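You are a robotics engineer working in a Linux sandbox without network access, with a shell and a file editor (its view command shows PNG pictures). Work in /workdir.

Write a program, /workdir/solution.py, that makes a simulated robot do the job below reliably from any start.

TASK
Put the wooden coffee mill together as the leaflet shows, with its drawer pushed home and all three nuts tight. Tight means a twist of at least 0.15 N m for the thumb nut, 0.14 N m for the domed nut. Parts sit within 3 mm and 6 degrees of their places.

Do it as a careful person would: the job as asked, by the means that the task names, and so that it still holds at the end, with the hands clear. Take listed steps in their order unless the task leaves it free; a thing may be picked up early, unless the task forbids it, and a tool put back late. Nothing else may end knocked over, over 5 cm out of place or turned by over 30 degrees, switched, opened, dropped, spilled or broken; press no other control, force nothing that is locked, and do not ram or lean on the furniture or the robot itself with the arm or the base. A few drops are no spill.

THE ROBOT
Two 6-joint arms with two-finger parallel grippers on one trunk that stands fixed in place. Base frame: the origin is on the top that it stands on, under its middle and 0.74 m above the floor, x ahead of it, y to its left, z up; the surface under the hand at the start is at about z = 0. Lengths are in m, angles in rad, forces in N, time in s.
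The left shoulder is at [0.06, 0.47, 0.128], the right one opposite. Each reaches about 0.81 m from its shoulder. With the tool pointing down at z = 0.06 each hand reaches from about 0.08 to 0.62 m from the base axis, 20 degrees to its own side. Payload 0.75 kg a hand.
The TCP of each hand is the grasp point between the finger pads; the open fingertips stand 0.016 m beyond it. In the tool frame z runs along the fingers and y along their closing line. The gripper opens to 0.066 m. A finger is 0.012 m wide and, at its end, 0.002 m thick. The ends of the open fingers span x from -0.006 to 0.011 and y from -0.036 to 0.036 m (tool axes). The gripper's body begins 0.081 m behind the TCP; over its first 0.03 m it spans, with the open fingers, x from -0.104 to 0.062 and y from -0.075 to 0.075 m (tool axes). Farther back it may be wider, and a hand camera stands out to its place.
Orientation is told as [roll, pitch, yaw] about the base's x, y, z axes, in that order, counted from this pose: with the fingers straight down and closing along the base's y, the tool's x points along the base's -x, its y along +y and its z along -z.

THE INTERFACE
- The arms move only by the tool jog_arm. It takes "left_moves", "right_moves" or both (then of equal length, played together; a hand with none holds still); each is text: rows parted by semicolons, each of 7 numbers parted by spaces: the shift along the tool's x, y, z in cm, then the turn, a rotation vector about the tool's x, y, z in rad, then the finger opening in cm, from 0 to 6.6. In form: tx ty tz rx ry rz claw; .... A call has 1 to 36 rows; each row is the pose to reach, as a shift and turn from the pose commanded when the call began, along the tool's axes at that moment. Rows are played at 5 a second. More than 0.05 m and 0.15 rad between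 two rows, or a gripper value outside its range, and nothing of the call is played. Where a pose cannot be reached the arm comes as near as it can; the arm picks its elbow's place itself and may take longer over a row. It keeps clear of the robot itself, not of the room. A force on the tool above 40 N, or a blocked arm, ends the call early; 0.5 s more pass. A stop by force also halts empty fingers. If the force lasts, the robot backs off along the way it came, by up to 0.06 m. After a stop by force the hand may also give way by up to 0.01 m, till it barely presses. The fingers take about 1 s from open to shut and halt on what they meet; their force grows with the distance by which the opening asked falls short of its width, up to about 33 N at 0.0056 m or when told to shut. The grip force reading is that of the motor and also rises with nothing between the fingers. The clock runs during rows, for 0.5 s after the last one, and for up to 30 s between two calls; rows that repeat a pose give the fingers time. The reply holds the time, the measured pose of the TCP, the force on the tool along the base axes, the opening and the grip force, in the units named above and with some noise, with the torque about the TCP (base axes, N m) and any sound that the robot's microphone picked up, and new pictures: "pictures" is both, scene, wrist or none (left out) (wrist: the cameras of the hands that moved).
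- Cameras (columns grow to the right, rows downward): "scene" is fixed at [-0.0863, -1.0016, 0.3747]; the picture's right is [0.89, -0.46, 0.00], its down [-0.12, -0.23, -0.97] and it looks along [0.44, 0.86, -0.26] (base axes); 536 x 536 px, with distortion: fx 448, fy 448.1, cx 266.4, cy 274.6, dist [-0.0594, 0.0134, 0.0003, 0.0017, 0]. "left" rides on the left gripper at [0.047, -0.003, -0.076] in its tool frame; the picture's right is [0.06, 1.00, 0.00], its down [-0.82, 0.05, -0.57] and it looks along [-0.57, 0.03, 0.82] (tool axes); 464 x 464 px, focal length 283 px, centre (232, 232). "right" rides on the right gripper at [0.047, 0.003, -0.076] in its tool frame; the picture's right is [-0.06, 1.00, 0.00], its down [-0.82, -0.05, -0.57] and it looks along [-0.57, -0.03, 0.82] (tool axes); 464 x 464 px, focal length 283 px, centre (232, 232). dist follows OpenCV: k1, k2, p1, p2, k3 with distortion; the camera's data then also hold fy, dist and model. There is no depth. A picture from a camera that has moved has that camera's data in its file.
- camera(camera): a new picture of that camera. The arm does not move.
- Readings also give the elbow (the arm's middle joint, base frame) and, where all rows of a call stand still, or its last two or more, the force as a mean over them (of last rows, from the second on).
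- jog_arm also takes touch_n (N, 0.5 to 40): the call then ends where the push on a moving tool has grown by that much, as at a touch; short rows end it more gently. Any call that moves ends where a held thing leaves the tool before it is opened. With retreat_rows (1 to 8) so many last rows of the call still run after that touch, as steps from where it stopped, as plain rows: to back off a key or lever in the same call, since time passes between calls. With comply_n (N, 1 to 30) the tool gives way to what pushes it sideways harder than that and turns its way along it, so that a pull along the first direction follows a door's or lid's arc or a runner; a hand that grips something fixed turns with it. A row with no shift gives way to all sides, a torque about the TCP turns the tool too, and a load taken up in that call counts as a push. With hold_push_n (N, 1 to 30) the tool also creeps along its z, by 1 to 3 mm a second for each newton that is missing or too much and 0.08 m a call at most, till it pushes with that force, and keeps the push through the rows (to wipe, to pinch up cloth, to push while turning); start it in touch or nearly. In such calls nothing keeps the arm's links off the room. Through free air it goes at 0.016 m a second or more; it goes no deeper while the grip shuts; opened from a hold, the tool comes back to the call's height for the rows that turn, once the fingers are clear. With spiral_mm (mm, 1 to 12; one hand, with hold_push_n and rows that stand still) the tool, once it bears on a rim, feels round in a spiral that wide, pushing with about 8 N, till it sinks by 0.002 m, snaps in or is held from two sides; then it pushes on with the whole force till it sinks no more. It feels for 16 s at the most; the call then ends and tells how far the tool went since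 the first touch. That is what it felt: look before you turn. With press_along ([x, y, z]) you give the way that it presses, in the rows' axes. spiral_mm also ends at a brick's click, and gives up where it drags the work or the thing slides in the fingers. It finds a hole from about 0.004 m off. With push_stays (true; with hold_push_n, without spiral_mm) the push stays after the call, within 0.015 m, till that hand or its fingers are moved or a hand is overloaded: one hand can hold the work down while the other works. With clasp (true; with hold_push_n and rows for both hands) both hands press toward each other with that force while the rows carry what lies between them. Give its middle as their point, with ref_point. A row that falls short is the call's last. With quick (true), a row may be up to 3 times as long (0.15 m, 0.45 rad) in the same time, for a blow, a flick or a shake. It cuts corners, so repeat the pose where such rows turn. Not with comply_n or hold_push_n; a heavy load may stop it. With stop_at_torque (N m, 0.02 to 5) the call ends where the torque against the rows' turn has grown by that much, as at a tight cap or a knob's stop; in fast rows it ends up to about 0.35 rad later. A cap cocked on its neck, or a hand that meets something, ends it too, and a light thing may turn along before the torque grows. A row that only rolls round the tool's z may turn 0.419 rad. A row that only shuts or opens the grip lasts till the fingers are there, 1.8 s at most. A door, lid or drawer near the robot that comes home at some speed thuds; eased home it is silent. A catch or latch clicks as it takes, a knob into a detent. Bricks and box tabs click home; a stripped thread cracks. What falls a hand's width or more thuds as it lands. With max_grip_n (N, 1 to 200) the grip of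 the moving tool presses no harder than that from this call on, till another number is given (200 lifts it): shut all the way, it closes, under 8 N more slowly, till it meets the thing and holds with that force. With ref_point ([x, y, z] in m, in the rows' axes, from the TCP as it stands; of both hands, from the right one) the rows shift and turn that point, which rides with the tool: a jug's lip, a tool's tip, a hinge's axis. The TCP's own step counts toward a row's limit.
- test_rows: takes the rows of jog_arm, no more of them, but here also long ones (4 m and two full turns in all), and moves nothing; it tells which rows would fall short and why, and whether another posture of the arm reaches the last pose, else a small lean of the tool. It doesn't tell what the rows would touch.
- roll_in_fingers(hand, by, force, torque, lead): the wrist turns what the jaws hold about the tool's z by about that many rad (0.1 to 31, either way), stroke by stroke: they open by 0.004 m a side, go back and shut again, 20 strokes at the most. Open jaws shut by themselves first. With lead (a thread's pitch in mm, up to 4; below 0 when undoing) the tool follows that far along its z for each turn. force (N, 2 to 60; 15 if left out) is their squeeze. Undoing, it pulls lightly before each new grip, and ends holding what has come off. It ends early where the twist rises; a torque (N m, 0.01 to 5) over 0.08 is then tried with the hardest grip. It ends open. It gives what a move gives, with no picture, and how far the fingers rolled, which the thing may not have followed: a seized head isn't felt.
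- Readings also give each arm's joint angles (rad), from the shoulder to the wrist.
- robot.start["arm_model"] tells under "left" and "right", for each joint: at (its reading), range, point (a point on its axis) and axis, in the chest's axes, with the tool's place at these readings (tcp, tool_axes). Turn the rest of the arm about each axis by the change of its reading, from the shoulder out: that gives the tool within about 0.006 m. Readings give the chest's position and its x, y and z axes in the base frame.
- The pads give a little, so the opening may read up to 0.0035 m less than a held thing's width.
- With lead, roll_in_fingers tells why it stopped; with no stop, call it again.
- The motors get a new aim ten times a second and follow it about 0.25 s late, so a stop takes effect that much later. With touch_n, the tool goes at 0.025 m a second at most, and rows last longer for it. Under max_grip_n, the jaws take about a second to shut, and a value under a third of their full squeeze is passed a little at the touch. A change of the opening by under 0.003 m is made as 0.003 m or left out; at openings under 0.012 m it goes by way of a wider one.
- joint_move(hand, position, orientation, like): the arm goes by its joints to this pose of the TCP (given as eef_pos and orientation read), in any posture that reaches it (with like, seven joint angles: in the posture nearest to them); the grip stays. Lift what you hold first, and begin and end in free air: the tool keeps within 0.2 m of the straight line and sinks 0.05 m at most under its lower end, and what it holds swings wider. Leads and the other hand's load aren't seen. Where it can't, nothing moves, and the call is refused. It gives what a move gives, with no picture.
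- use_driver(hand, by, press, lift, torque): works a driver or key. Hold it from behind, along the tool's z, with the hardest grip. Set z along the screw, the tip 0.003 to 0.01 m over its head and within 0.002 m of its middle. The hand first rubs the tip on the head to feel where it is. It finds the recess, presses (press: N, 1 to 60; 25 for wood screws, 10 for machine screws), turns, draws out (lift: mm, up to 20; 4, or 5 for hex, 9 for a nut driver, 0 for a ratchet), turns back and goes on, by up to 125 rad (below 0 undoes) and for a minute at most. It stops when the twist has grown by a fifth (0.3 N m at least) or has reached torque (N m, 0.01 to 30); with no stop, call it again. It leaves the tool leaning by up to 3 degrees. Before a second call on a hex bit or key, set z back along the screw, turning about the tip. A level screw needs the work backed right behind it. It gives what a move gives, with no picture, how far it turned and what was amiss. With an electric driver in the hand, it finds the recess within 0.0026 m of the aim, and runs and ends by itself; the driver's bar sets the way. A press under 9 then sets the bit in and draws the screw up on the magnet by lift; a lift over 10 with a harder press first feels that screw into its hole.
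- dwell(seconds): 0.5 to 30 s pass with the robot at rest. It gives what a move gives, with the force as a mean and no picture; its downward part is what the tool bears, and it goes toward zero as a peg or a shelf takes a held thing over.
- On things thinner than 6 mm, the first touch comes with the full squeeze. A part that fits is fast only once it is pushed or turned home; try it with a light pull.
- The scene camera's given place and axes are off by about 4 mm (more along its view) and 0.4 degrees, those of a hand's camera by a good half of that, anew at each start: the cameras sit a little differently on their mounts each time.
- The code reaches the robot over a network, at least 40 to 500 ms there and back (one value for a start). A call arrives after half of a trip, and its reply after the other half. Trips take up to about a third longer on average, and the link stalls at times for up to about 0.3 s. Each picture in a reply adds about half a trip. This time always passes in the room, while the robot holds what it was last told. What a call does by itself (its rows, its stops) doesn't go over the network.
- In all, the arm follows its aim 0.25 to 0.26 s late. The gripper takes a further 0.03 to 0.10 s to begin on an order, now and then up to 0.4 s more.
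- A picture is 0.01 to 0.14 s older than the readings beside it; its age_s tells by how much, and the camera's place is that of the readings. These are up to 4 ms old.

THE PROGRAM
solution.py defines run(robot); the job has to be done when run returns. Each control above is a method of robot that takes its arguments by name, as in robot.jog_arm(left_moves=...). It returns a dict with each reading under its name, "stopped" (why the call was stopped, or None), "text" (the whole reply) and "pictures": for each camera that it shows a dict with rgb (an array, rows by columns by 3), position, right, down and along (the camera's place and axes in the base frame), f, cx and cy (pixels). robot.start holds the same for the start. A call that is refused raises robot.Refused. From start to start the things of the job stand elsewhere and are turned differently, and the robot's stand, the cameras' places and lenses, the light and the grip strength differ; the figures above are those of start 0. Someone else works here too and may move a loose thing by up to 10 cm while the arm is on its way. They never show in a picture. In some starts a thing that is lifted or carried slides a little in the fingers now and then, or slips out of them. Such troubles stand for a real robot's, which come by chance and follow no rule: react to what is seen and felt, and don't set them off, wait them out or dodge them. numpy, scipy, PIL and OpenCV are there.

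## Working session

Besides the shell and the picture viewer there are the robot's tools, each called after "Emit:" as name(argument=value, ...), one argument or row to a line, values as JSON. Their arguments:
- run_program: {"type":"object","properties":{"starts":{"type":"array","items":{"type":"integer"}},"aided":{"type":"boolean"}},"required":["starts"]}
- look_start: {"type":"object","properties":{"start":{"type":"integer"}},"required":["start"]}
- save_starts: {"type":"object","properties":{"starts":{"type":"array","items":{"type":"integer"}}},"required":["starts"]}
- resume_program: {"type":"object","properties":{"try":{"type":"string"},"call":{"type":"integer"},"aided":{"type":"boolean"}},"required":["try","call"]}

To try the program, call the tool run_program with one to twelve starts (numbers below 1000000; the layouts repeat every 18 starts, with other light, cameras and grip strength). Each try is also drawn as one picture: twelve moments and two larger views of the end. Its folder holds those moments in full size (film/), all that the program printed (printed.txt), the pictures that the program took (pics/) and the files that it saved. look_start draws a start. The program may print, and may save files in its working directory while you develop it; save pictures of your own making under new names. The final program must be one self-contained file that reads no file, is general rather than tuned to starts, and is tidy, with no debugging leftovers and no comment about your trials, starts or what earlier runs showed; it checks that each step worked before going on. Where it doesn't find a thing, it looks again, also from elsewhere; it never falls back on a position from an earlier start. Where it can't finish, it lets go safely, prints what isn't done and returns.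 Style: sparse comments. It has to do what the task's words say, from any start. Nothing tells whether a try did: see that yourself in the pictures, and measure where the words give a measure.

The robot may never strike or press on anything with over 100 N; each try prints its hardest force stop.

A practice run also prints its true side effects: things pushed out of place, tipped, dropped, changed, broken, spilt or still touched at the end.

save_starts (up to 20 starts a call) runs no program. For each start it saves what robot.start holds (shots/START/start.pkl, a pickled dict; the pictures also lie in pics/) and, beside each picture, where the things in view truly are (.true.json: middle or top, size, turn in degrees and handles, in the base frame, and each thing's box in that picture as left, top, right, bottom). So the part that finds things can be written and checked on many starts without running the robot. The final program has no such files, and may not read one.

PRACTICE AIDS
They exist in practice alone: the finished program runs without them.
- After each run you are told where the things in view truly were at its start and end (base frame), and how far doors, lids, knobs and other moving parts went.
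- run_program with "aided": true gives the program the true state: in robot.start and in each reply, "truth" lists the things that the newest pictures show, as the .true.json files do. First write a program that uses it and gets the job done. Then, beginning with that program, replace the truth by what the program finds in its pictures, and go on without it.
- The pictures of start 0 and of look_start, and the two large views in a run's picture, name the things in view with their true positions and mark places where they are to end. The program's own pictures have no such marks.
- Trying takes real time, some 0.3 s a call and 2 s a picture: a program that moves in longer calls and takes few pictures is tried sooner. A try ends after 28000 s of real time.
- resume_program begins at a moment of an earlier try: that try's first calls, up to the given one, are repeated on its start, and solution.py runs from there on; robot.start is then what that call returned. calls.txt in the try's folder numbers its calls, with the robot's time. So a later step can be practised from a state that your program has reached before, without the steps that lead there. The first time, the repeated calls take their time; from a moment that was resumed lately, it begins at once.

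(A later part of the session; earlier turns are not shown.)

View /workdir/v/m_scene0.png

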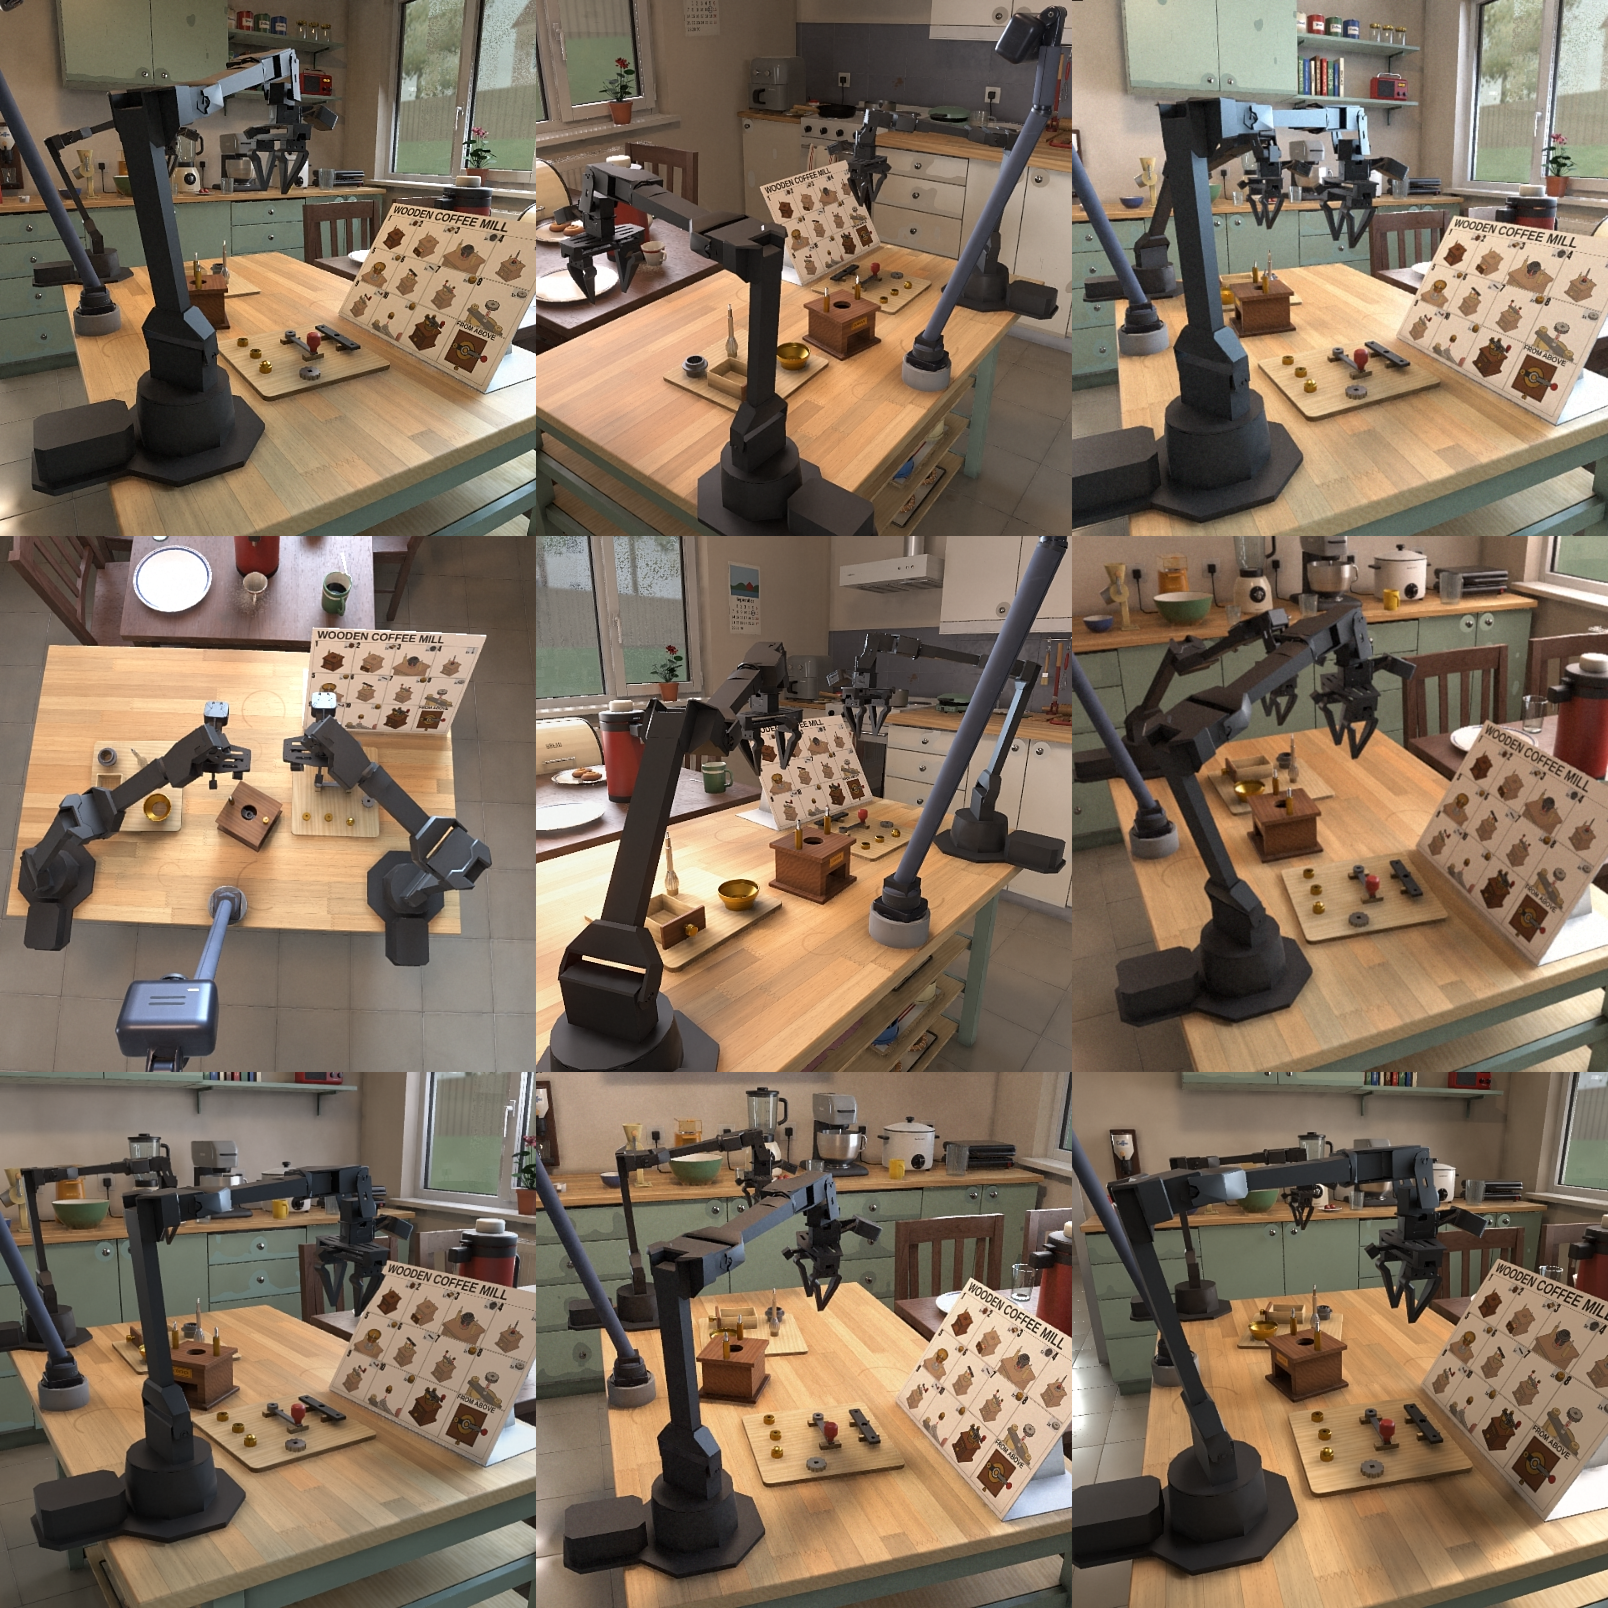

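View /workdir/v/m_right0.png

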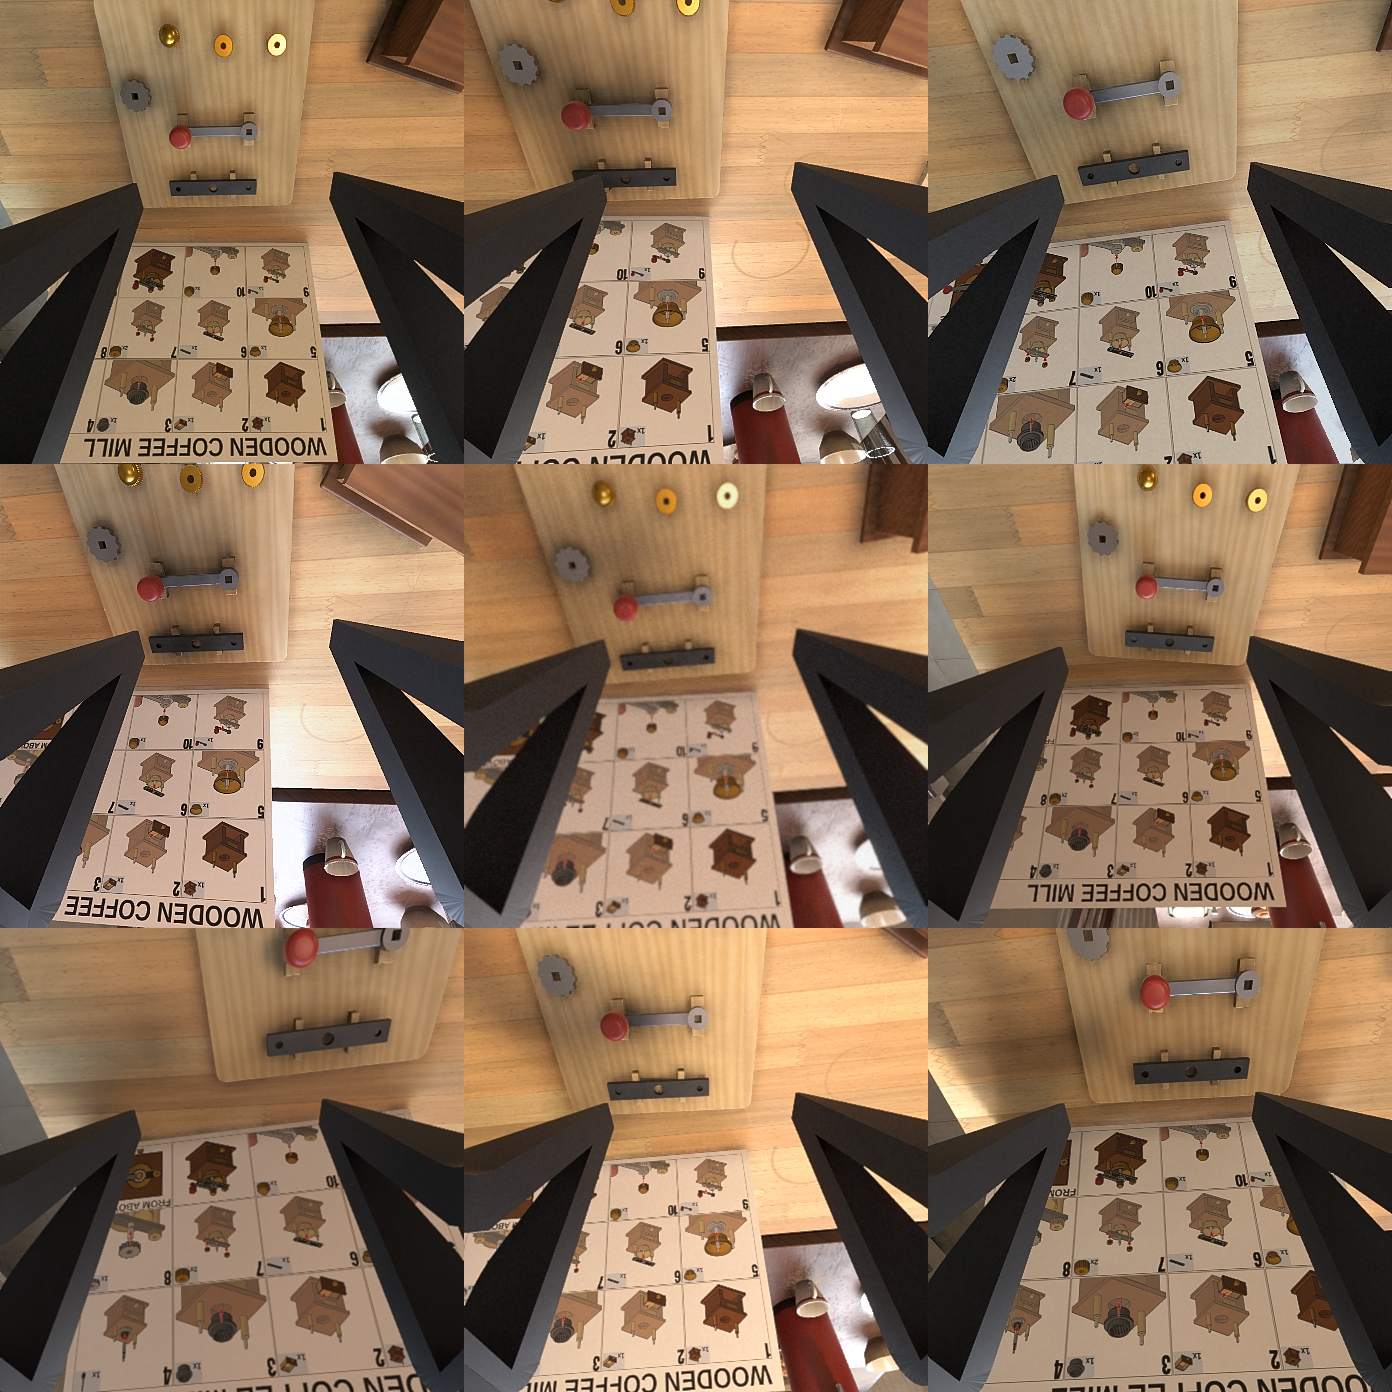

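View /workdir/v/m_left0.png

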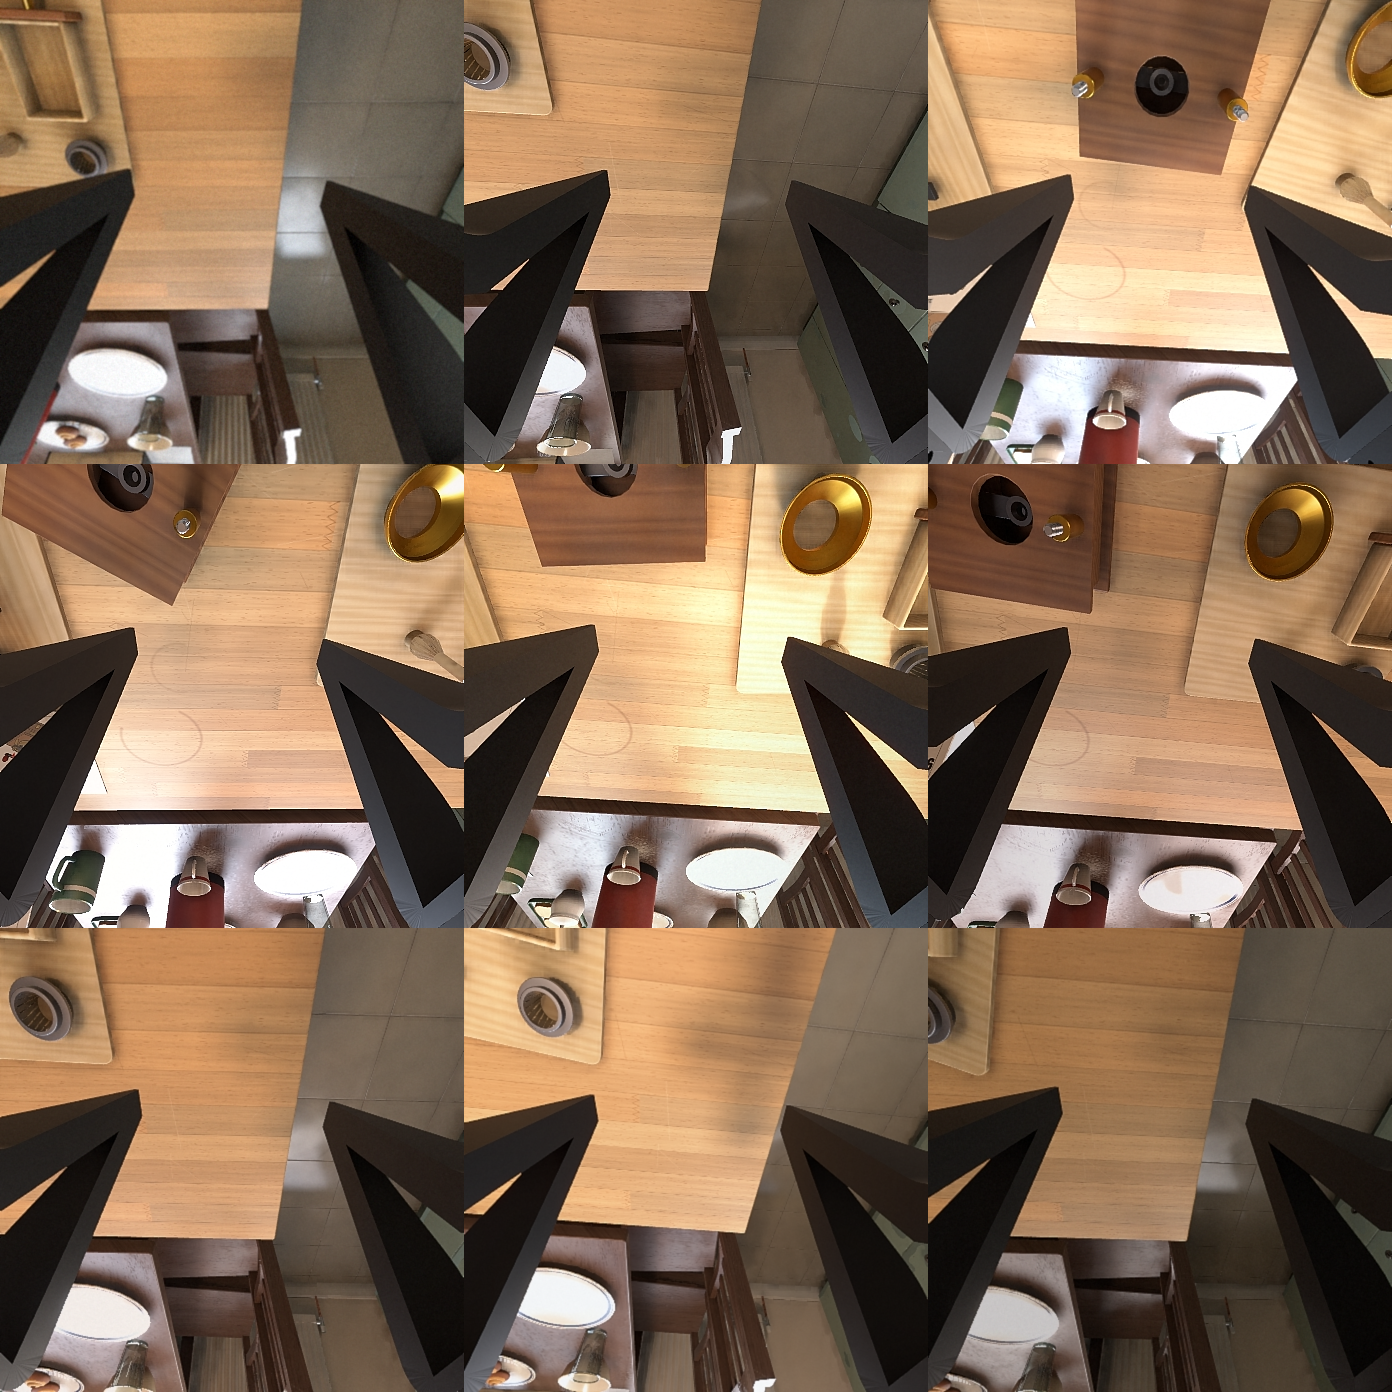

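```bash
cd /workdir; mkdir -p dev; cat > dev/base0.py <<'EOF'
import numpy as np, pickle, json, time, os
from scipy.spatial.transform import Rotation as Rot
R0 = np.diag([-1.0, 1.0, -1.0])
def rpy2R(o): return Rot.from_euler('xyz', o).as_matrix() @ R0
def R2rpy(R): return Rot.from_matrix(R @ R0.T).as_euler('xyz')
LOG=[]
class Arm:
    def __init__(s, robot, name):
        s.robot, s.name = robot, name
        s.last = robot.start
        s.p = np.array(robot.start[name+'_eef_pos']); s.R = rpy2R(robot.start[name+'_orientation'])
        s.grip = 0.066
    def meas(s):
        return np.array(s.last[s.name+'_eef_pos']), rpy2R(s.last[s.name+'_orientation'])
    def move(s, p, R=None, grip=None, step=0.03, hold=2, **kw):
        p = np.array(p, float); R = s.R if R is None else R
        if grip is not None: s.grip = grip
        d = s.R.T @ (p - s.p); rv = Rot.from_matrix(s.R.T @ R).as_rotvec()
        n = int(max(1, np.ceil(np.linalg.norm(d)/step), np.ceil(np.linalg.norm(rv)/0.12)))
        rows = [list(d*100*k/n)+list(rv*k/n)+[s.grip*100] for k in list(range(1, n+1))+[n]*hold]
        txt = '; '.join(' '.join('%.4f' % v for v in r) for r in rows)
        s.last = s.robot.jog_arm(**{s.name+'_moves': txt}, **kw)
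        s.p, s.R = p, R
        LOG.append((s.name, p, R, s.last))
        return s.last
EOF
cat dev/base0.py > solution.py; cat >> solution.py <<'EOF'
def run(robot):
    print(os.getcwd(), [m for m in dir(robot) if not m.startswith('_')])
    print(robot.start.keys()); print(robot.start.get('truth'))
    r = Arm(robot,'right'); l = Arm(robot,'left')
    t=time.time()
    a = r.move([0.36,-0.39,0.25], rpy2R([0,-0.3,0]), pictures='wrist'); print(a['text']); print(a.keys()); print(a.get('truth'), time.time()-t)
    for y in (-0.28,-0.38,-0.48):
        for x,z in ((0.50,0.24),(0.45,0.15)):
            a = r.move([x,y,z], rpy2R([0,-0.35,0]), pictures='wrist'); print(r.p, r.meas()[0], a['right_orientation'], a['stopped'])
    r.move([0.33,-0.33,0.25], rpy2R([0,0,0]))
    pickle.dump(LOG, open('log.pkl','wb'))
EOF
```

```text
(no output)
```

Emit:
run_program(
  starts=[0],
  aided=true,
)

```text
start 0: the program ran to its end; ended at 18 s after 8 calls; force stops 0; side effects: none; picture: runs/002_start0/film.png
truly, at the start (base frame, m): mill box middle [0.219, -0.058, 0.077], turned -106.0 degrees; grounds drawer middle [0.283, 0.267, 0.031], turned -92.0 degrees; burr ring middle [0.399, 0.277, 0.027], turned -92.0 degrees; burr shaft middle [0.38, 0.178, 0.075], turned -92.0 degrees; shaft bridge middle [0.415, -0.33, 0.026], turned -90.0 degrees; notched collar middle [0.295, -0.42, 0.015], turned -90.0 degrees; mill crank middle [0.337, -0.324, 0.04], turned -90.0 degrees; domed nut middle [0.235, -0.37, 0.02], turned -90.0 degrees; thumb nut middle [0.245, -0.25, 0.016], turned -90.0 degrees; thumb nut middle [0.245, -0.31, 0.016], turned -90.0 degrees; mill fittings board middle [0.325, -0.33, 0.011], turned -90.0 degrees; box mill leaflet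 middle [0.622, -0.386, 0.133], turned -91.0 degrees; mill parts board middle [0.321, 0.201, 0.012], turned -92.0 degrees
truly, at the end (base frame, m): mill box middle [0.219, -0.058, 0.077], turned -106.0 degrees; grounds drawer middle [0.283, 0.267, 0.031], turned -92.0 degrees; burr ring middle [0.399, 0.277, 0.027], turned -92.0 degrees; burr shaft middle [0.38, 0.178, 0.075], turned -92.0 degrees; shaft bridge middle [0.415, -0.33, 0.026], turned -90.0 degrees; notched collar middle [0.295, -0.42, 0.015], turned -90.0 degrees; mill crank middle [0.337, -0.324, 0.04], turned -90.0 degrees; domed nut middle [0.235, -0.37, 0.02], turned -90.0 degrees; thumb nut middle [0.245, -0.25, 0.016], turned -90.0 degrees; thumb nut middle [0.245, -0.31, 0.016], turned -90.0 degrees; mill fittings board middle [0.325, -0.33, 0.011], turned -90.0 degrees; box mill leaflet middle [0.622, -0.386, 0.133], turned -91.0 degrees; mill parts board middle [0.321, 0.201, 0.012], turned -92.0 degrees
ip_width', 'right_gripper_force', 'right_joint angles', 'right_elbow', "right joints allow a turn about the tool's z of", 'chest position', 'chest axes', 'truth', 'pictures'])
[{'name': 'mill box', 'centre': [0.219, -0.058, 0.077], 'size': [0.132, 0.134, 0.153], 'yaw': -106.0, 'tilt': 0, 'foot_top_z': [0.0, 0.153]}, {'name': 'grounds drawer', 'centre': [0.283, 0.267, 0.031], 'size': [0.086, 0.126, 0.042], 'yaw': -92.0, 'tilt': 0, 'foot_top_z': [0.01, 0.052]}, {'name': 'burr ring', 'centre': [0.399, 0.277, 0.027], 'size': [0.054, 0.054, 0.034], 'yaw': -92.0, 'tilt': 0, 'foot_top_z': [0.01, 0.044]}, {'name': 'burr shaft', 'centre': [0.38, 0.178, 0.075], 'size': [0.028, 0.028, 0.126], 'yaw': -92.0, 'tilt': 0, 'foot_top_z': [0.012, 0.138]}, {'name': 'shaft bridge', 'centre': [0.415, -0.33, 0.026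], 'size': [0.122, 0.022, 0.007], 'yaw': -90.0, 'tilt': 0, 'foot_top_z': [0.022, 0.029]}, {'name': 'notched collar', 'centre': [0.295, -0.42, 0.015], 'size': [0.035, 0.035, 0.009], 'yaw': -90.0, 'tilt': 0, 'foot_top_z': [0.01, 0.019]}, {'name': 'mill crank', 'centre': [0.337, -0.324, 0.04], 'size': [0.109, 0.026, 0.04], 'yaw': -90.0, 'tilt': 0, 'foot_top_z': [0.02, 0.06]}, {'name': 'domed nut', 'centre': [0.235, -0.37, 0.02], 'size': [0.022, 0.022, 0.019], 'yaw': -90.0, 'tilt': 0, 'foot_top_z': [0.01, 0.029]}, {'name': 'thumb nut', 'centre': [0.245, -0.25, 0.016], 'size': [0.022, 0.022, 0.012], 'yaw': -90.0, 'tilt': 0, 'foot_top_z': [0.01, 0.022]}, {'name': 'thumb nut', 'centre': [0.245, -0.31, 0.016], 'size': [0.022, 0.022, 0.012], 'yaw': -90.0, 'tilt': 0, 'foot_top_z': [0.01, 0.022]}, {'name': 'mill fittings board', 'centre': [0.325, -0.33, 0.011], 'size': [0.24, 0.26, 0.022], 'yaw': -90.0, 'tilt': 0, 'foot_top_z': [0.0, 0.022]}, {'name': 'box mill leaflet', 'centre': [0.622, -0.386, 0.133], 'size': [0.42, 0.193, 0.265], 'yaw': -91.0, 'tilt': 0, 'foot_top_z': [0.0, 0.265]}, {'name': 'mill parts board', 'centre': [0.321, 0.201, 0.012], 'size': [0.26, 0.26, 0.024], 'yaw': -92.0, 'tilt': 0, 'foot_top_z': [0.0, 0.024]}] 2.432609796524048
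[ 0.5  -0.28  0.24] [ 0.4983 -0.283   0.2399] [0.002, -0.344, 0.0] None
[ 0.45 -0.28  0.15] [ 0.4514 -0.2812  0.1396] [-0.012, -0.321, 0.002] None
[ 0.5  -0.38  0.24] [ 0.4996 -0.3789  0.2311] [0.0, -0.33, -0.002] None
[ 0.45 -0.38  0.15] [ 0.4511 -0.3806  0.1421] [-0.002, -0.321, 0.0] None
[ 0.5  -0.48  0.24] [ 0.4995 -0.4788  0.239 ] [0.007, -0.346, -0.004] None
[ 0.45 -0.48  0.15] [ 0.4504 -0.4793  0.1421] [0.009, -0.321, -0.005] None
```

```bash
cd /workdir; ls -R runs/002_start0 | head -60; cut -c1-900 runs/002_start0/printed.txt | head -50; cat runs/002_start0/calls.txt | cut -c1-300
```

```text
runs/002_start0:
calls.txt
film
film.png
log.pkl
pics
printed.txt
solution.py

runs/002_start0/film:
00_0s.png
01_0s.png
02_7s.png
03_7s.png
04_7s.png
05_7s.png
06_13s.png
07_13s.png
08_13s.png
09_13s.png
10_18s.png
11_18s.png

runs/002_start0/pics:
000_left.json
000_left.png
000_right.json
000_right.png
000_scene.json
000_scene.png
001_right.json
001_right.png
002_right.json
002_right.png
003_right.json
003_right.png
005_right.json
005_right.png
006_right.json
006_right.png
007_right.json
007_right.png
009_right.json
009_right.png
/workdir/runs/002_start0 ['Refused', 'start']
dict_keys(['stopped', 'text', 'time_s', 'left_eef_pos', 'left_orientation', 'left_ft_force', 'left_torque', 'left_grip_width', 'left_gripper_force', 'left_joint angles', 'left_elbow', 'right_eef_pos', 'right_orientation', 'right_ft_force', 'right_torque', 'right_grip_width', 'right_gripper_force', 'right_joint angles', 'right_elbow', 'chest position', 'chest axes', 'truth', 'pictures', 'arm_model'])
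[{'name': 'mill box', 'centre': [0.219, -0.058, 0.077], 'size': [0.132, 0.134, 0.153], 'yaw': -106.0, 'tilt': 0, 'foot_top_z': [0.0, 0.153]}, {'name': 'grounds drawer', 'centre': [0.283, 0.267, 0.031], 'size': [0.086, 0.126, 0.042], 'yaw': -92.0, 'tilt': 0, 'foot_top_z': [0.01, 0.052]}, {'name': 'burr ring', 'centre': [0.399, 0.277, 0.027], 'size': [0.054, 0.054, 0.034], 'yaw': -92.0, 'tilt': 0, 'foot_top_z': [0.01, 0.044]}, {'name': 'burr shaft', 'centre': [0.38, 0.178, 0.075], 'size': [0.028, 0.028, 0.126], 'yaw': -92.0, 'tilt': 0, 'foot_top_z': [0.012, 0.138]}, {'name': 'shaft bridge', 'centre': [0.415, -0.33, 0.026], 'size': [0.122, 0.022, 0.007], 'yaw': -90.0, 'tilt': 0, 'foot_top_z': [0.022, 0.029]}, {'name': 'notched collar', 'centre': [0.295, -0.42, 0.015], 'size': [0.035, 0.035, 0.009], 'yaw': -90.0, 'tilt': 0, 'foot_top_z': [0.01, 0.019]}, {'name': 'mill crank', 'centre': [0.33
time_s: 2.1
left_eef_pos: [0.3006, 0.4703, 0.3243]
left_orientation: [0.003, 0.007, 0.0]
left_ft_force: [-1.3, 0.6, -0.9]
left_mean force: [-1.16, 0.91, -1.03]
left_torque: [-0.1, 0.06, -0.04]
left_grip_width: 0.0659
left_gripper_force: 0.1
left_joint angles: [0.002, -0.337, 0.0, 1.593, -0.003, 1.894, 0.0]
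left_elbow: [0.0168, 0.47, 0.4308]
right_eef_pos: [0.3615, -0.3906, 0.2452]
right_orientation: [0.0, -0.284, -0.002]
right_ft_force: [8.1, 4.3, 5.8]
right_mean force: [8.06, 3.35, 4.82]
right_torque: [-0.15, 0.33, -0.02]
right_grip_width: 0.0659
right_gripper_force: 0.0
right_joint angles: [0.312, -0.333, 0.0, 1.883, -0.089, 1.321, 0.325]
right_elbow: [0.02, -0.483, 0.4311]
right joints allow a turn about the tool's z of: [2.618, -3.316]
chest position: [0.0, 0.0001, 0.128]
chest axes: [[1.0, 0.0, 0.0], [0.0, 1.0, 0.0], [0.0, 0.0, 1.0]]
dict_keys(['stopped', 'text', 'time_s', 'left_eef_pos', 'left_orientation', 'left_ft_force', 'left_mean force', 'left_torque', 'left_grip_width', 'left_gripper_force', 'left_joint angles', 'left_elbow', 'right_eef_pos', 'right_orientation', 'right_ft_force', 'right_mean force', 'right_torque', 'right_grip_width', 'right_gripper_force', 'right_joint angles', 'right_elbow', "right joints allow a turn about the tool's z of", 'chest position', 'chest axes', 'truth', 'pictures'])
[{'name': 'mill box', 'centre': [0.219, -0.058, 0.077], 'size': [0.132, 0.134, 0.153], 'yaw': -106.0, 'tilt': 0, 'foot_top_z': [0.0, 0.153]}, {'name': 'grounds drawer', 'centre': [0.283, 0.267, 0.031], 'size': [0.086, 0.126, 0.042], 'yaw': -92.0, 'tilt': 0, 'foot_top_z': [0.01, 0.052]}, {'name': 'burr ring', 'centre': [0.399, 0.277, 0.027], 'size': [0.054, 0.054, 0.034], 'yaw': -92.0, 'tilt': 0, 'foot_top_z': [0.01, 0.044]}, {'name': 'burr shaft', 'centre': [0.38, 0.178, 0.075], 'size': [0.028, 0.028, 0.126], 'yaw': -92.0, 'tilt': 0, 'foot_top_z': [0.012, 0.138]}, {'name': 'shaft bridge', 'centre': [0.415, -0.33, 0.026], 'size': [0.122, 0.022, 0.007], 'yaw': -90.0, 'tilt': 0, 'foot_top_z': [0.022, 0.029]}, {'name': 'notched collar', 'centre': [0.295, -0.42, 0.015], 'size':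 [0.035, 0.035, 0.009], 'yaw': -90.0, 'tilt': 0, 'foot_top_z': [0.01, 0.019]}, {'name': 'mill crank', 'centre': [0.33
[ 0.5  -0.28  0.24] [ 0.4983 -0.283   0.2399] [0.002, -0.344, 0.0] None
[ 0.45 -0.28  0.15] [ 0.4514 -0.2812  0.1396] [-0.012, -0.321, 0.002] None
[ 0.5  -0.38  0.24] [ 0.4996 -0.3789  0.2311] [0.0, -0.33, -0.002] None
[ 0.45 -0.38  0.15] [ 0.4511 -0.3806  0.1421] [-0.002, -0.321, 0.0] None
[ 0.5  -0.48  0.24] [ 0.4995 -0.4788  0.239 ] [0.007, -0.346, -0.004] None
[ 0.45 -0.48  0.15] [ 0.4504 -0.4793  0.1421] [0.009, -0.321, -0.005] None
1 2.1 s jog_arm
2 4.5 s jog_arm
3 6.6 s jog_arm
4 8.9 s jog_arm
5 11.0 s jog_arm
6 13.2 s jog_arm
7 15.3 s jog_arm
8 18.2 s jog_arm
```

View /workdir/runs/002_start0/film.png

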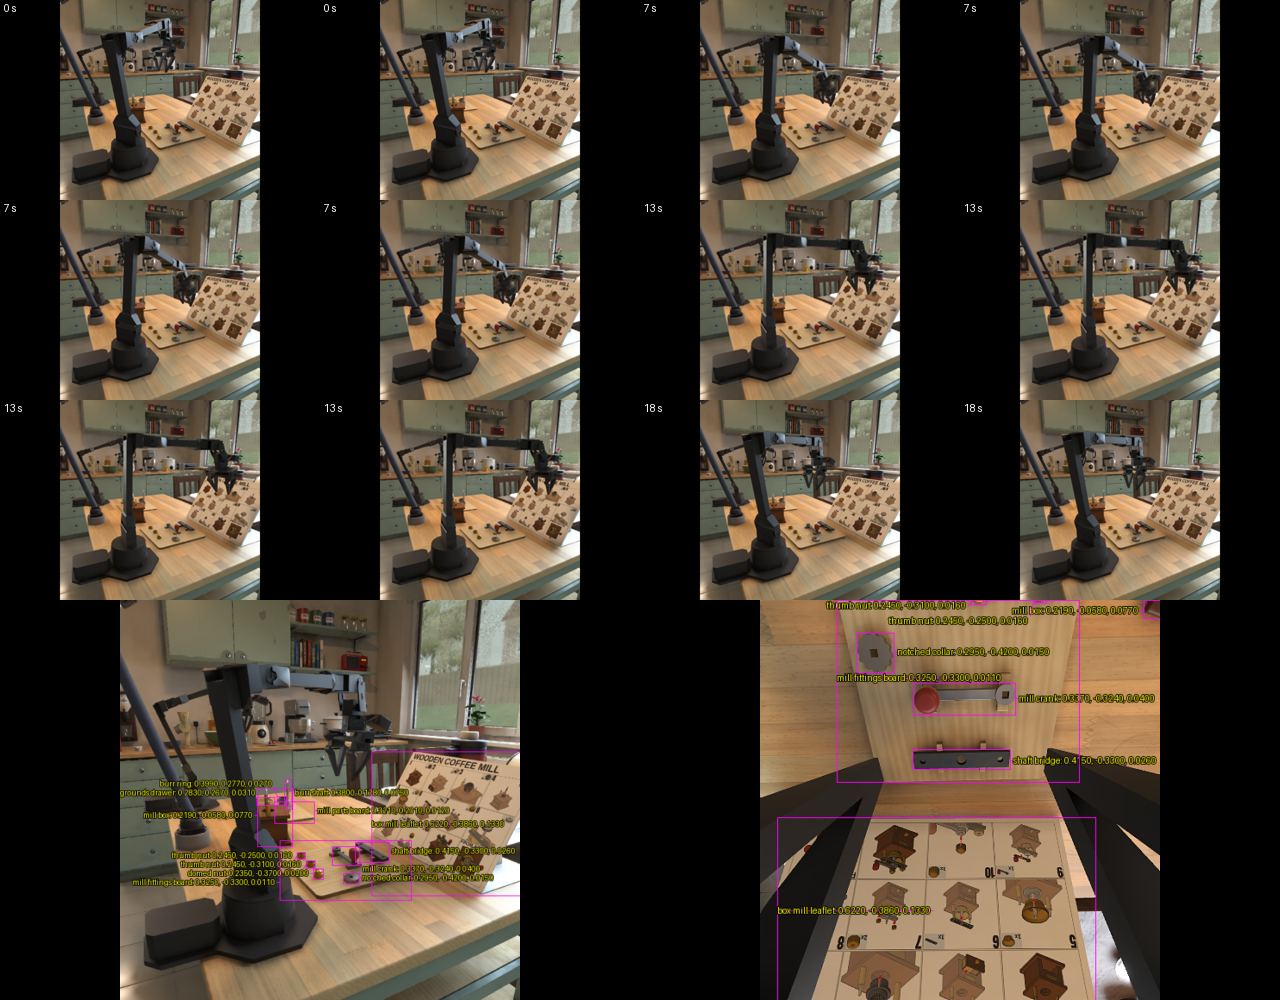

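```bash
cd /workdir; cat > dev/mont.py <<'EOF'
import sys
from PIL import Image, ImageDraw
import argparse
ap=argparse.ArgumentParser(); ap.add_argument('out'); ap.add_argument('files',nargs='+'); ap.add_argument('-c',type=int,default=3); ap.add_argument('-s',type=float,default=1); ap.add_argument('-r',action='store_true'); ap.add_argument('--crop',type=int,nargs=4)
a=ap.parse_args()
ims=[]
for f in a.files:
    im=Image.open(f).convert('RGB')
    if a.crop: im=im.crop(a.crop)
    if a.r: im=im.rotate(180)
    im=im.resize((int(im.width*a.s),int(im.height*a.s)),Image.LANCZOS)
    ImageDraw.Draw(im).text((2,2),f.split('/')[-1],fill=(0,255,0))
    ims.append(im)
w=max(i.width for i in ims);h=max(i.height for i in ims)
c=min(a.c,len(ims))
M=Image.new('RGB',(c*w,((len(ims)+c-1)//c)*h))
for i,im in enumerate(ims): M.paste(im,((i%c)*w,(i//c)*h))
M.save(a.out)
EOF
P=runs/002_start0/pics; python3 dev/mont.py v/a.png $P/002_right.png $P/003_right.png $P/005_right.png $P/006_right.png $P/007_right.png $P/009_right.png -r -s 1.3
```

```text
(no output)
```

View /workdir/v/a.png

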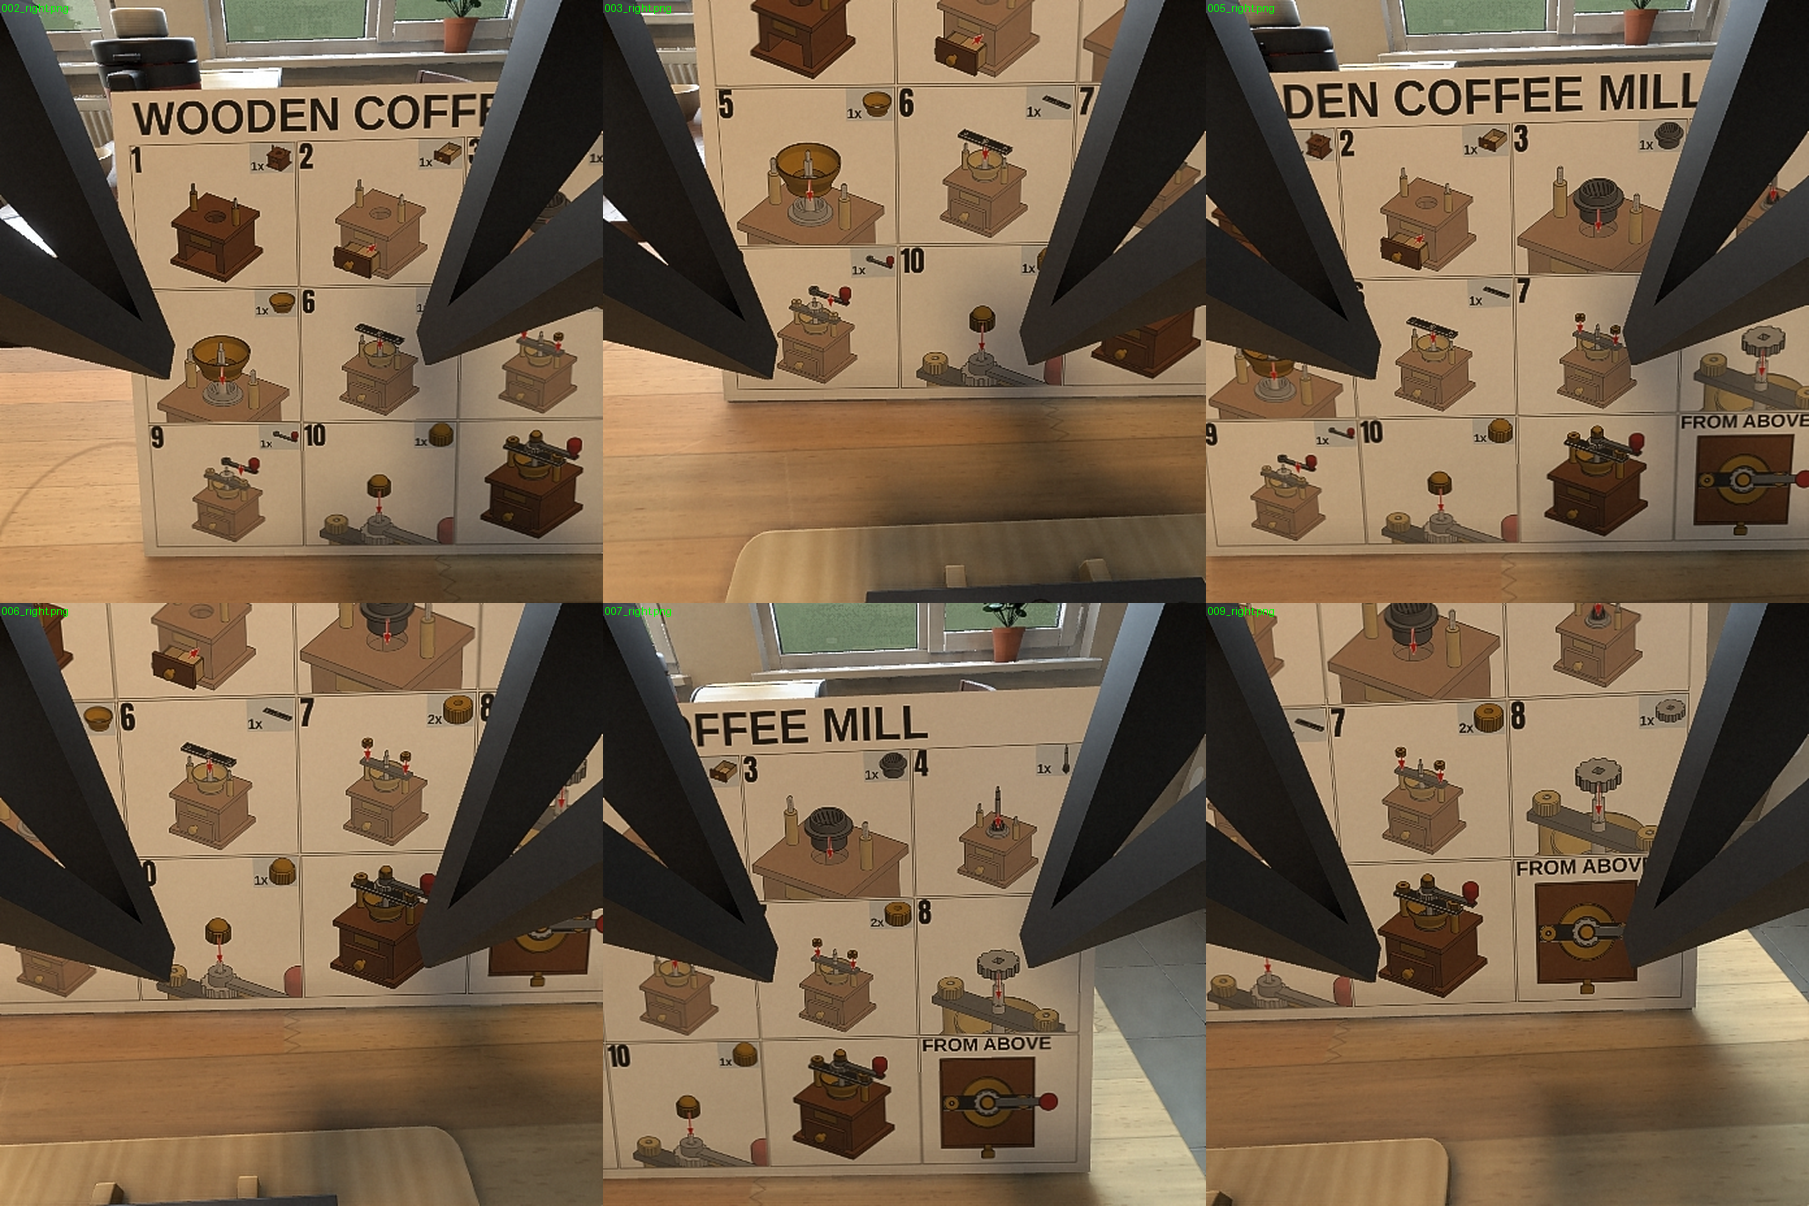

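```bash
cd /workdir; cat >> dev/base0.py <<'EOF'
CAMP={'left':np.array([0.047,-0.003,-0.076]),'right':np.array([0.047,0.003,-0.076])}
def look(arm, target, yaw, tilt, dist, **kw):
    # tilt: view angle from straight down
    R = rpy2R([0, 0.607-tilt, yaw])
    along = R @ np.array([-0.57, 0.03 if arm.name=='left' else -0.03, 0.82])
    cam = np.array(target) - dist*along
    p = cam - R @ CAMP[arm.name]
    a = arm.move(p, R, pictures='wrist', hold=3, **kw)
    print(len(LOG), arm.name, np.round(p,3), arm.meas()[0], a[arm.name+'_orientation'], a['stopped'])
    return a
EOF
cat dev/base0.py > solution.py; cat >> solution.py <<'EOF'
def run(robot):
    T={}
    for t in robot.start['truth']: T[t['name']]=np.array(t['centre'])
    r = Arm(robot,'right'); l = Arm(robot,'left')
    for n,d in (('thumb nut',0.135),('domed nut',0.135),('notched collar',0.135),('mill crank',0.15),('shaft bridge',0.14)):
        for tilt in (0.15,0.65,1.05):
            look(r, T[n], 0.3 if tilt<1 else (0.5), tilt, d+(0.03 if tilt>1 else 0))
        r.move(r.p+[0,0,0.05])
    r.move([0.3,-0.35,0.25], rpy2R([0,0,0]))
    l.move([0.3,0.3,0.25], rpy2R([0,0,0]))
    for n,d in (('burr ring',0.14),('grounds drawer',0.18)):
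        for tilt in (0.1,0.65,1.0):
            look(l, T[n], 0.0, tilt, d+(0.03 if tilt>0.9 else 0))
        l.move(l.p+[0,0,0.05])
    l.move([0.3,0.25,0.25], rpy2R([0,0,0]))
    look(l, T['burr shaft']+[0,0,0.03], -0.7, 0.65, 0.18)
    look(l, T['burr shaft']+[0,0,0.03], -0.7, 1.1, 0.16)
    look(l, T['burr shaft']+[0,0,-0.02], -0.5, 1.1, 0.16)
    l.move([0.28,0.2,0.25], rpy2R([0,0,-0.7]))
    h=np.array([0.249,0.133,0.027])
    for tilt in (0.15,0.65,1.0): look(l, h, -0.9, tilt, 0.17)
    l.move([0.22,0.15,0.25], rpy2R([0,0,-0.7]))
    b=T['mill box'].copy(); b[2]=0.1
    for yaw,tilt in ((-1.2,0.1),(-1.2,0.6),(-0.8,0.9),(-0.3,0.9),(-0.3,0.4)): look(l, b, yaw, tilt, 0.22)
    pickle.dump(LOG, open('log.pkl','wb'))
EOF
```

```text
(no output)
```

Emit:
run_program(
  starts=[13],
  aided=true,
)

```text
start 13: the program ran to its end; ended at 94 s after 44 calls; force stops 0; side effects: none; picture: runs/003_start13/film.png
truly, at the start (base frame, m): mill box middle [0.243, -0.061, 0.077], turned -63.0 degrees; grounds drawer middle [0.279, 0.27, 0.031], turned -90.0 degrees; burr ring middle [0.395, 0.285, 0.027], turned -90.0 degrees; burr shaft middle [0.38, 0.185, 0.075], turned -90.0 degrees; brass hopper middle [0.249, 0.135, 0.027], turned -90.0 degrees; shaft bridge middle [0.415, -0.33, 0.026], turned -90.0 degrees; notched collar middle [0.295, -0.42, 0.015], turned -90.0 degrees; mill crank middle [0.337, -0.324, 0.04], turned -90.0 degrees; domed nut middle [0.235, -0.37, 0.02], turned -90.0 degrees; thumb nut middle [0.245, -0.25, 0.016], turned -90.0 degrees; thumb nut middle [0.245, -0.31, 0.016], turned -90.0 degrees; mill fittings board middle [0.325, -0.33, 0.011], turned -90.0 degrees; mill parts board middle [0.32, 0.205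, 0.012], turned -90.0 degrees; box mill leaflet middle [0.612, -0.407, 0.133], turned -93.0 degrees
truly, at the end (base frame, m): mill box middle [0.243, -0.061, 0.077], turned -63.0 degrees; grounds drawer middle [0.259, 0.272, 0.031], turned -95.0 degrees; burr ring middle [0.395, 0.285, 0.027], turned -90.0 degrees; burr shaft middle [0.38, 0.185, 0.075], turned -90.0 degrees; brass hopper middle [0.249, 0.135, 0.027], turned -90.0 degrees; shaft bridge middle [0.404, -0.357, 0.026], turned -116.0 degrees; notched collar middle [0.295, -0.42, 0.015], turned -90.0 degrees; mill crank middle [0.314, -0.345, 0.022], turned -76.0 degrees; domed nut middle [0.235, -0.37, 0.02], turned -90.0 degrees; thumb nut middle [0.245, -0.25, 0.016], turned -90.0 degrees; thumb nut middle [0.245, -0.31, 0.016], turned -90.0 degrees; mill fittings board middle [0.325, -0.33, 0.011], turned -90.0 degrees; mill parts board middle [0.32, 0.205, 0.012], turned -90.0 degrees; box mill leaflet middle [0.613, -0.407, 0.133], turned -93.0 degrees
  0.0474] [-0.001, -0.03, 0.3] None
3 right [ 0.184 -0.341  0.049] [ 0.1856 -0.3405  0.0495] [-0.003, -0.444, 0.503] None
5 right [ 0.224 -0.372  0.064] [ 0.223  -0.3722  0.0648] [0.003, 0.447, 0.304] None
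6 right [ 0.205 -0.378  0.053] [ 0.2049 -0.3777  0.0526] [0.002, -0.033, 0.304] None
7 right [ 0.174 -0.401  0.053] [ 0.183  -0.3936  0.0533] [0.01, -0.337, 0.44] None
9 right [ 0.284 -0.422  0.059] [ 0.2898 -0.4187  0.0509] [-0.005, 0.55, 0.25] None
10 right [ 0.265 -0.428  0.048] [ 0.2705 -0.4258  0.0386] [-0.009, 0.077, 0.253] None
11 right [ 0.234 -0.451  0.048] [ 0.24   -0.447   0.0447] [0.021, -0.336, 0.447] None
13 right [ 0.323 -0.327  0.099] [ 0.3386 -0.3274  0.0822] [-0.01, 0.555, 0.248] None
14 right [ 0.298 -0.335  0.085] [ 0.314  -0.33    0.0755] [0.0, 0.056, 0.242] None
15 right [ 0.265 -0.361  0.081] [ 0.2772 -0.358   0.0685] [0.005, -0.325, 0.445] None
17 right [ 0.403 -0.332  0.075] [ 0.415  -0.3363  0.0526] [-0.01, 0.555, 0.248] None
18 right [ 0.382 -0.339  0.063] [ 0.3973 -0.3449  0.0409] [-0.014, 0.061, 0.251] None
19 right [ 0.351 -0.363  0.062] [ 0.3601 -0.3639  0.0391] [0.016, -0.319, 0.445] None
23 left [0.385 0.284 0.077] [0.385  0.2846 0.0766] [0.012, 0.499, 0.003] None
24 left [0.361 0.284 0.064] [0.3617 0.2851 0.0562] [0.018, -0.026, -0.002] None
25 left [0.325 0.283 0.066] [0.3264 0.2839 0.0604] [0.019, -0.384, -0.004] None
27 left [0.265 0.268 0.121] [0.2645 0.2688 0.1204] [0.005, 0.496, 0.002] None
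28 left [0.22  0.268 0.1  ] [0.2214 0.268  0.0958] [0.024, -0.038, 0.002] None
29 left [0.175 0.267 0.092] [0.1756 0.2655 0.0893] [0.019, -0.394, -0.007] None
32 left [0.334 0.221 0.174] [0.3343 0.2201 0.177 ] [0.009, -0.045, -0.7] None
33 left [0.329 0.226 0.133] [0.3302 0.2251 0.1248] [0.009, -0.473, -0.705] None
34 left [0.322 0.215 0.083] [0.325  0.2142 0.0851] [0.007, -0.499, -0.506] None
36 left [0.237 0.145 0.106] [0.2393 0.1488 0.1059] [0.016, 0.456, -0.888] None
37 left [0.215 0.173 0.088] [0.2157 0.1741 0.0812] [0.012, -0.014, -0.902] None
38 left [0.204 0.187 0.066] [0.2061 0.1883 0.0603] [0.019, -0.37, -0.904] None
40 left [ 0.233 -0.046  0.229] [0.2283 0.0443 0.2348] [0.046, 0.276, -0.957] None
41 left [0.212 0.01  0.205] [0.1997 0.0858 0.1888] [0.052, -0.19, -0.984] None
42 left [0.167 0.012 0.177] [0.1609 0.0737 0.1564] [-0.035, -0.508, -0.565] None
43 left [ 0.141 -0.033  0.177] [0.1448 0.0277 0.1705] [-0.161, -0.471, -0.023] None
44 left [ 0.189 -0.048  0.218] [0.1861 0.0306 0.22  ] [-0.148, 0.023, -0.098] None
```

```bash
cd /workdir; python3 -c "
import pickle
L=pickle.load(open('runs/003_start13/log.pkl','rb'))
for i,(n,p,R,a) in enumerate(L):
    extra=[l for l in a['text'].split('\n') if not l.startswith(('left_','right_','time_s','chest','truth'))and 'allow a turn' not in l]
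    if extra: print(i+1,n,p.round(3),a[n+'_eef_pos'],a[n+'_joint angles'],extra)
"; ls runs/003_start13/pics/*.png | wc -l;  python3 dev/mont.py v/a.png $(ls runs/003_start13/pics/0*_right.png | tail -n +2| head -15) -r -c 4 -s 1
```

```text
7 right [ 0.174 -0.401  0.053] [0.183, -0.3936, 0.0533] [0.627, -0.887, 0.0, 2.876, -0.07, 0.82, 0.223] ["right hand out of reach, approached as far as the arm can: row 4 (row 4: the arm would meet the robot's body; short by 0.01 m and 0.122 rad)"]
40 left [ 0.233 -0.046  0.229] [0.2283, 0.0443, 0.2348] [1.187, 0.648, 0.0, 0.6, 0.023, 2.173, 0.232] ['left hand out of reach, approached as far as the arm can: row 4 (row 4: joint 5 at its end (1 is at the shoulder); short by 0.005 m and 0.017 rad)']
35
```

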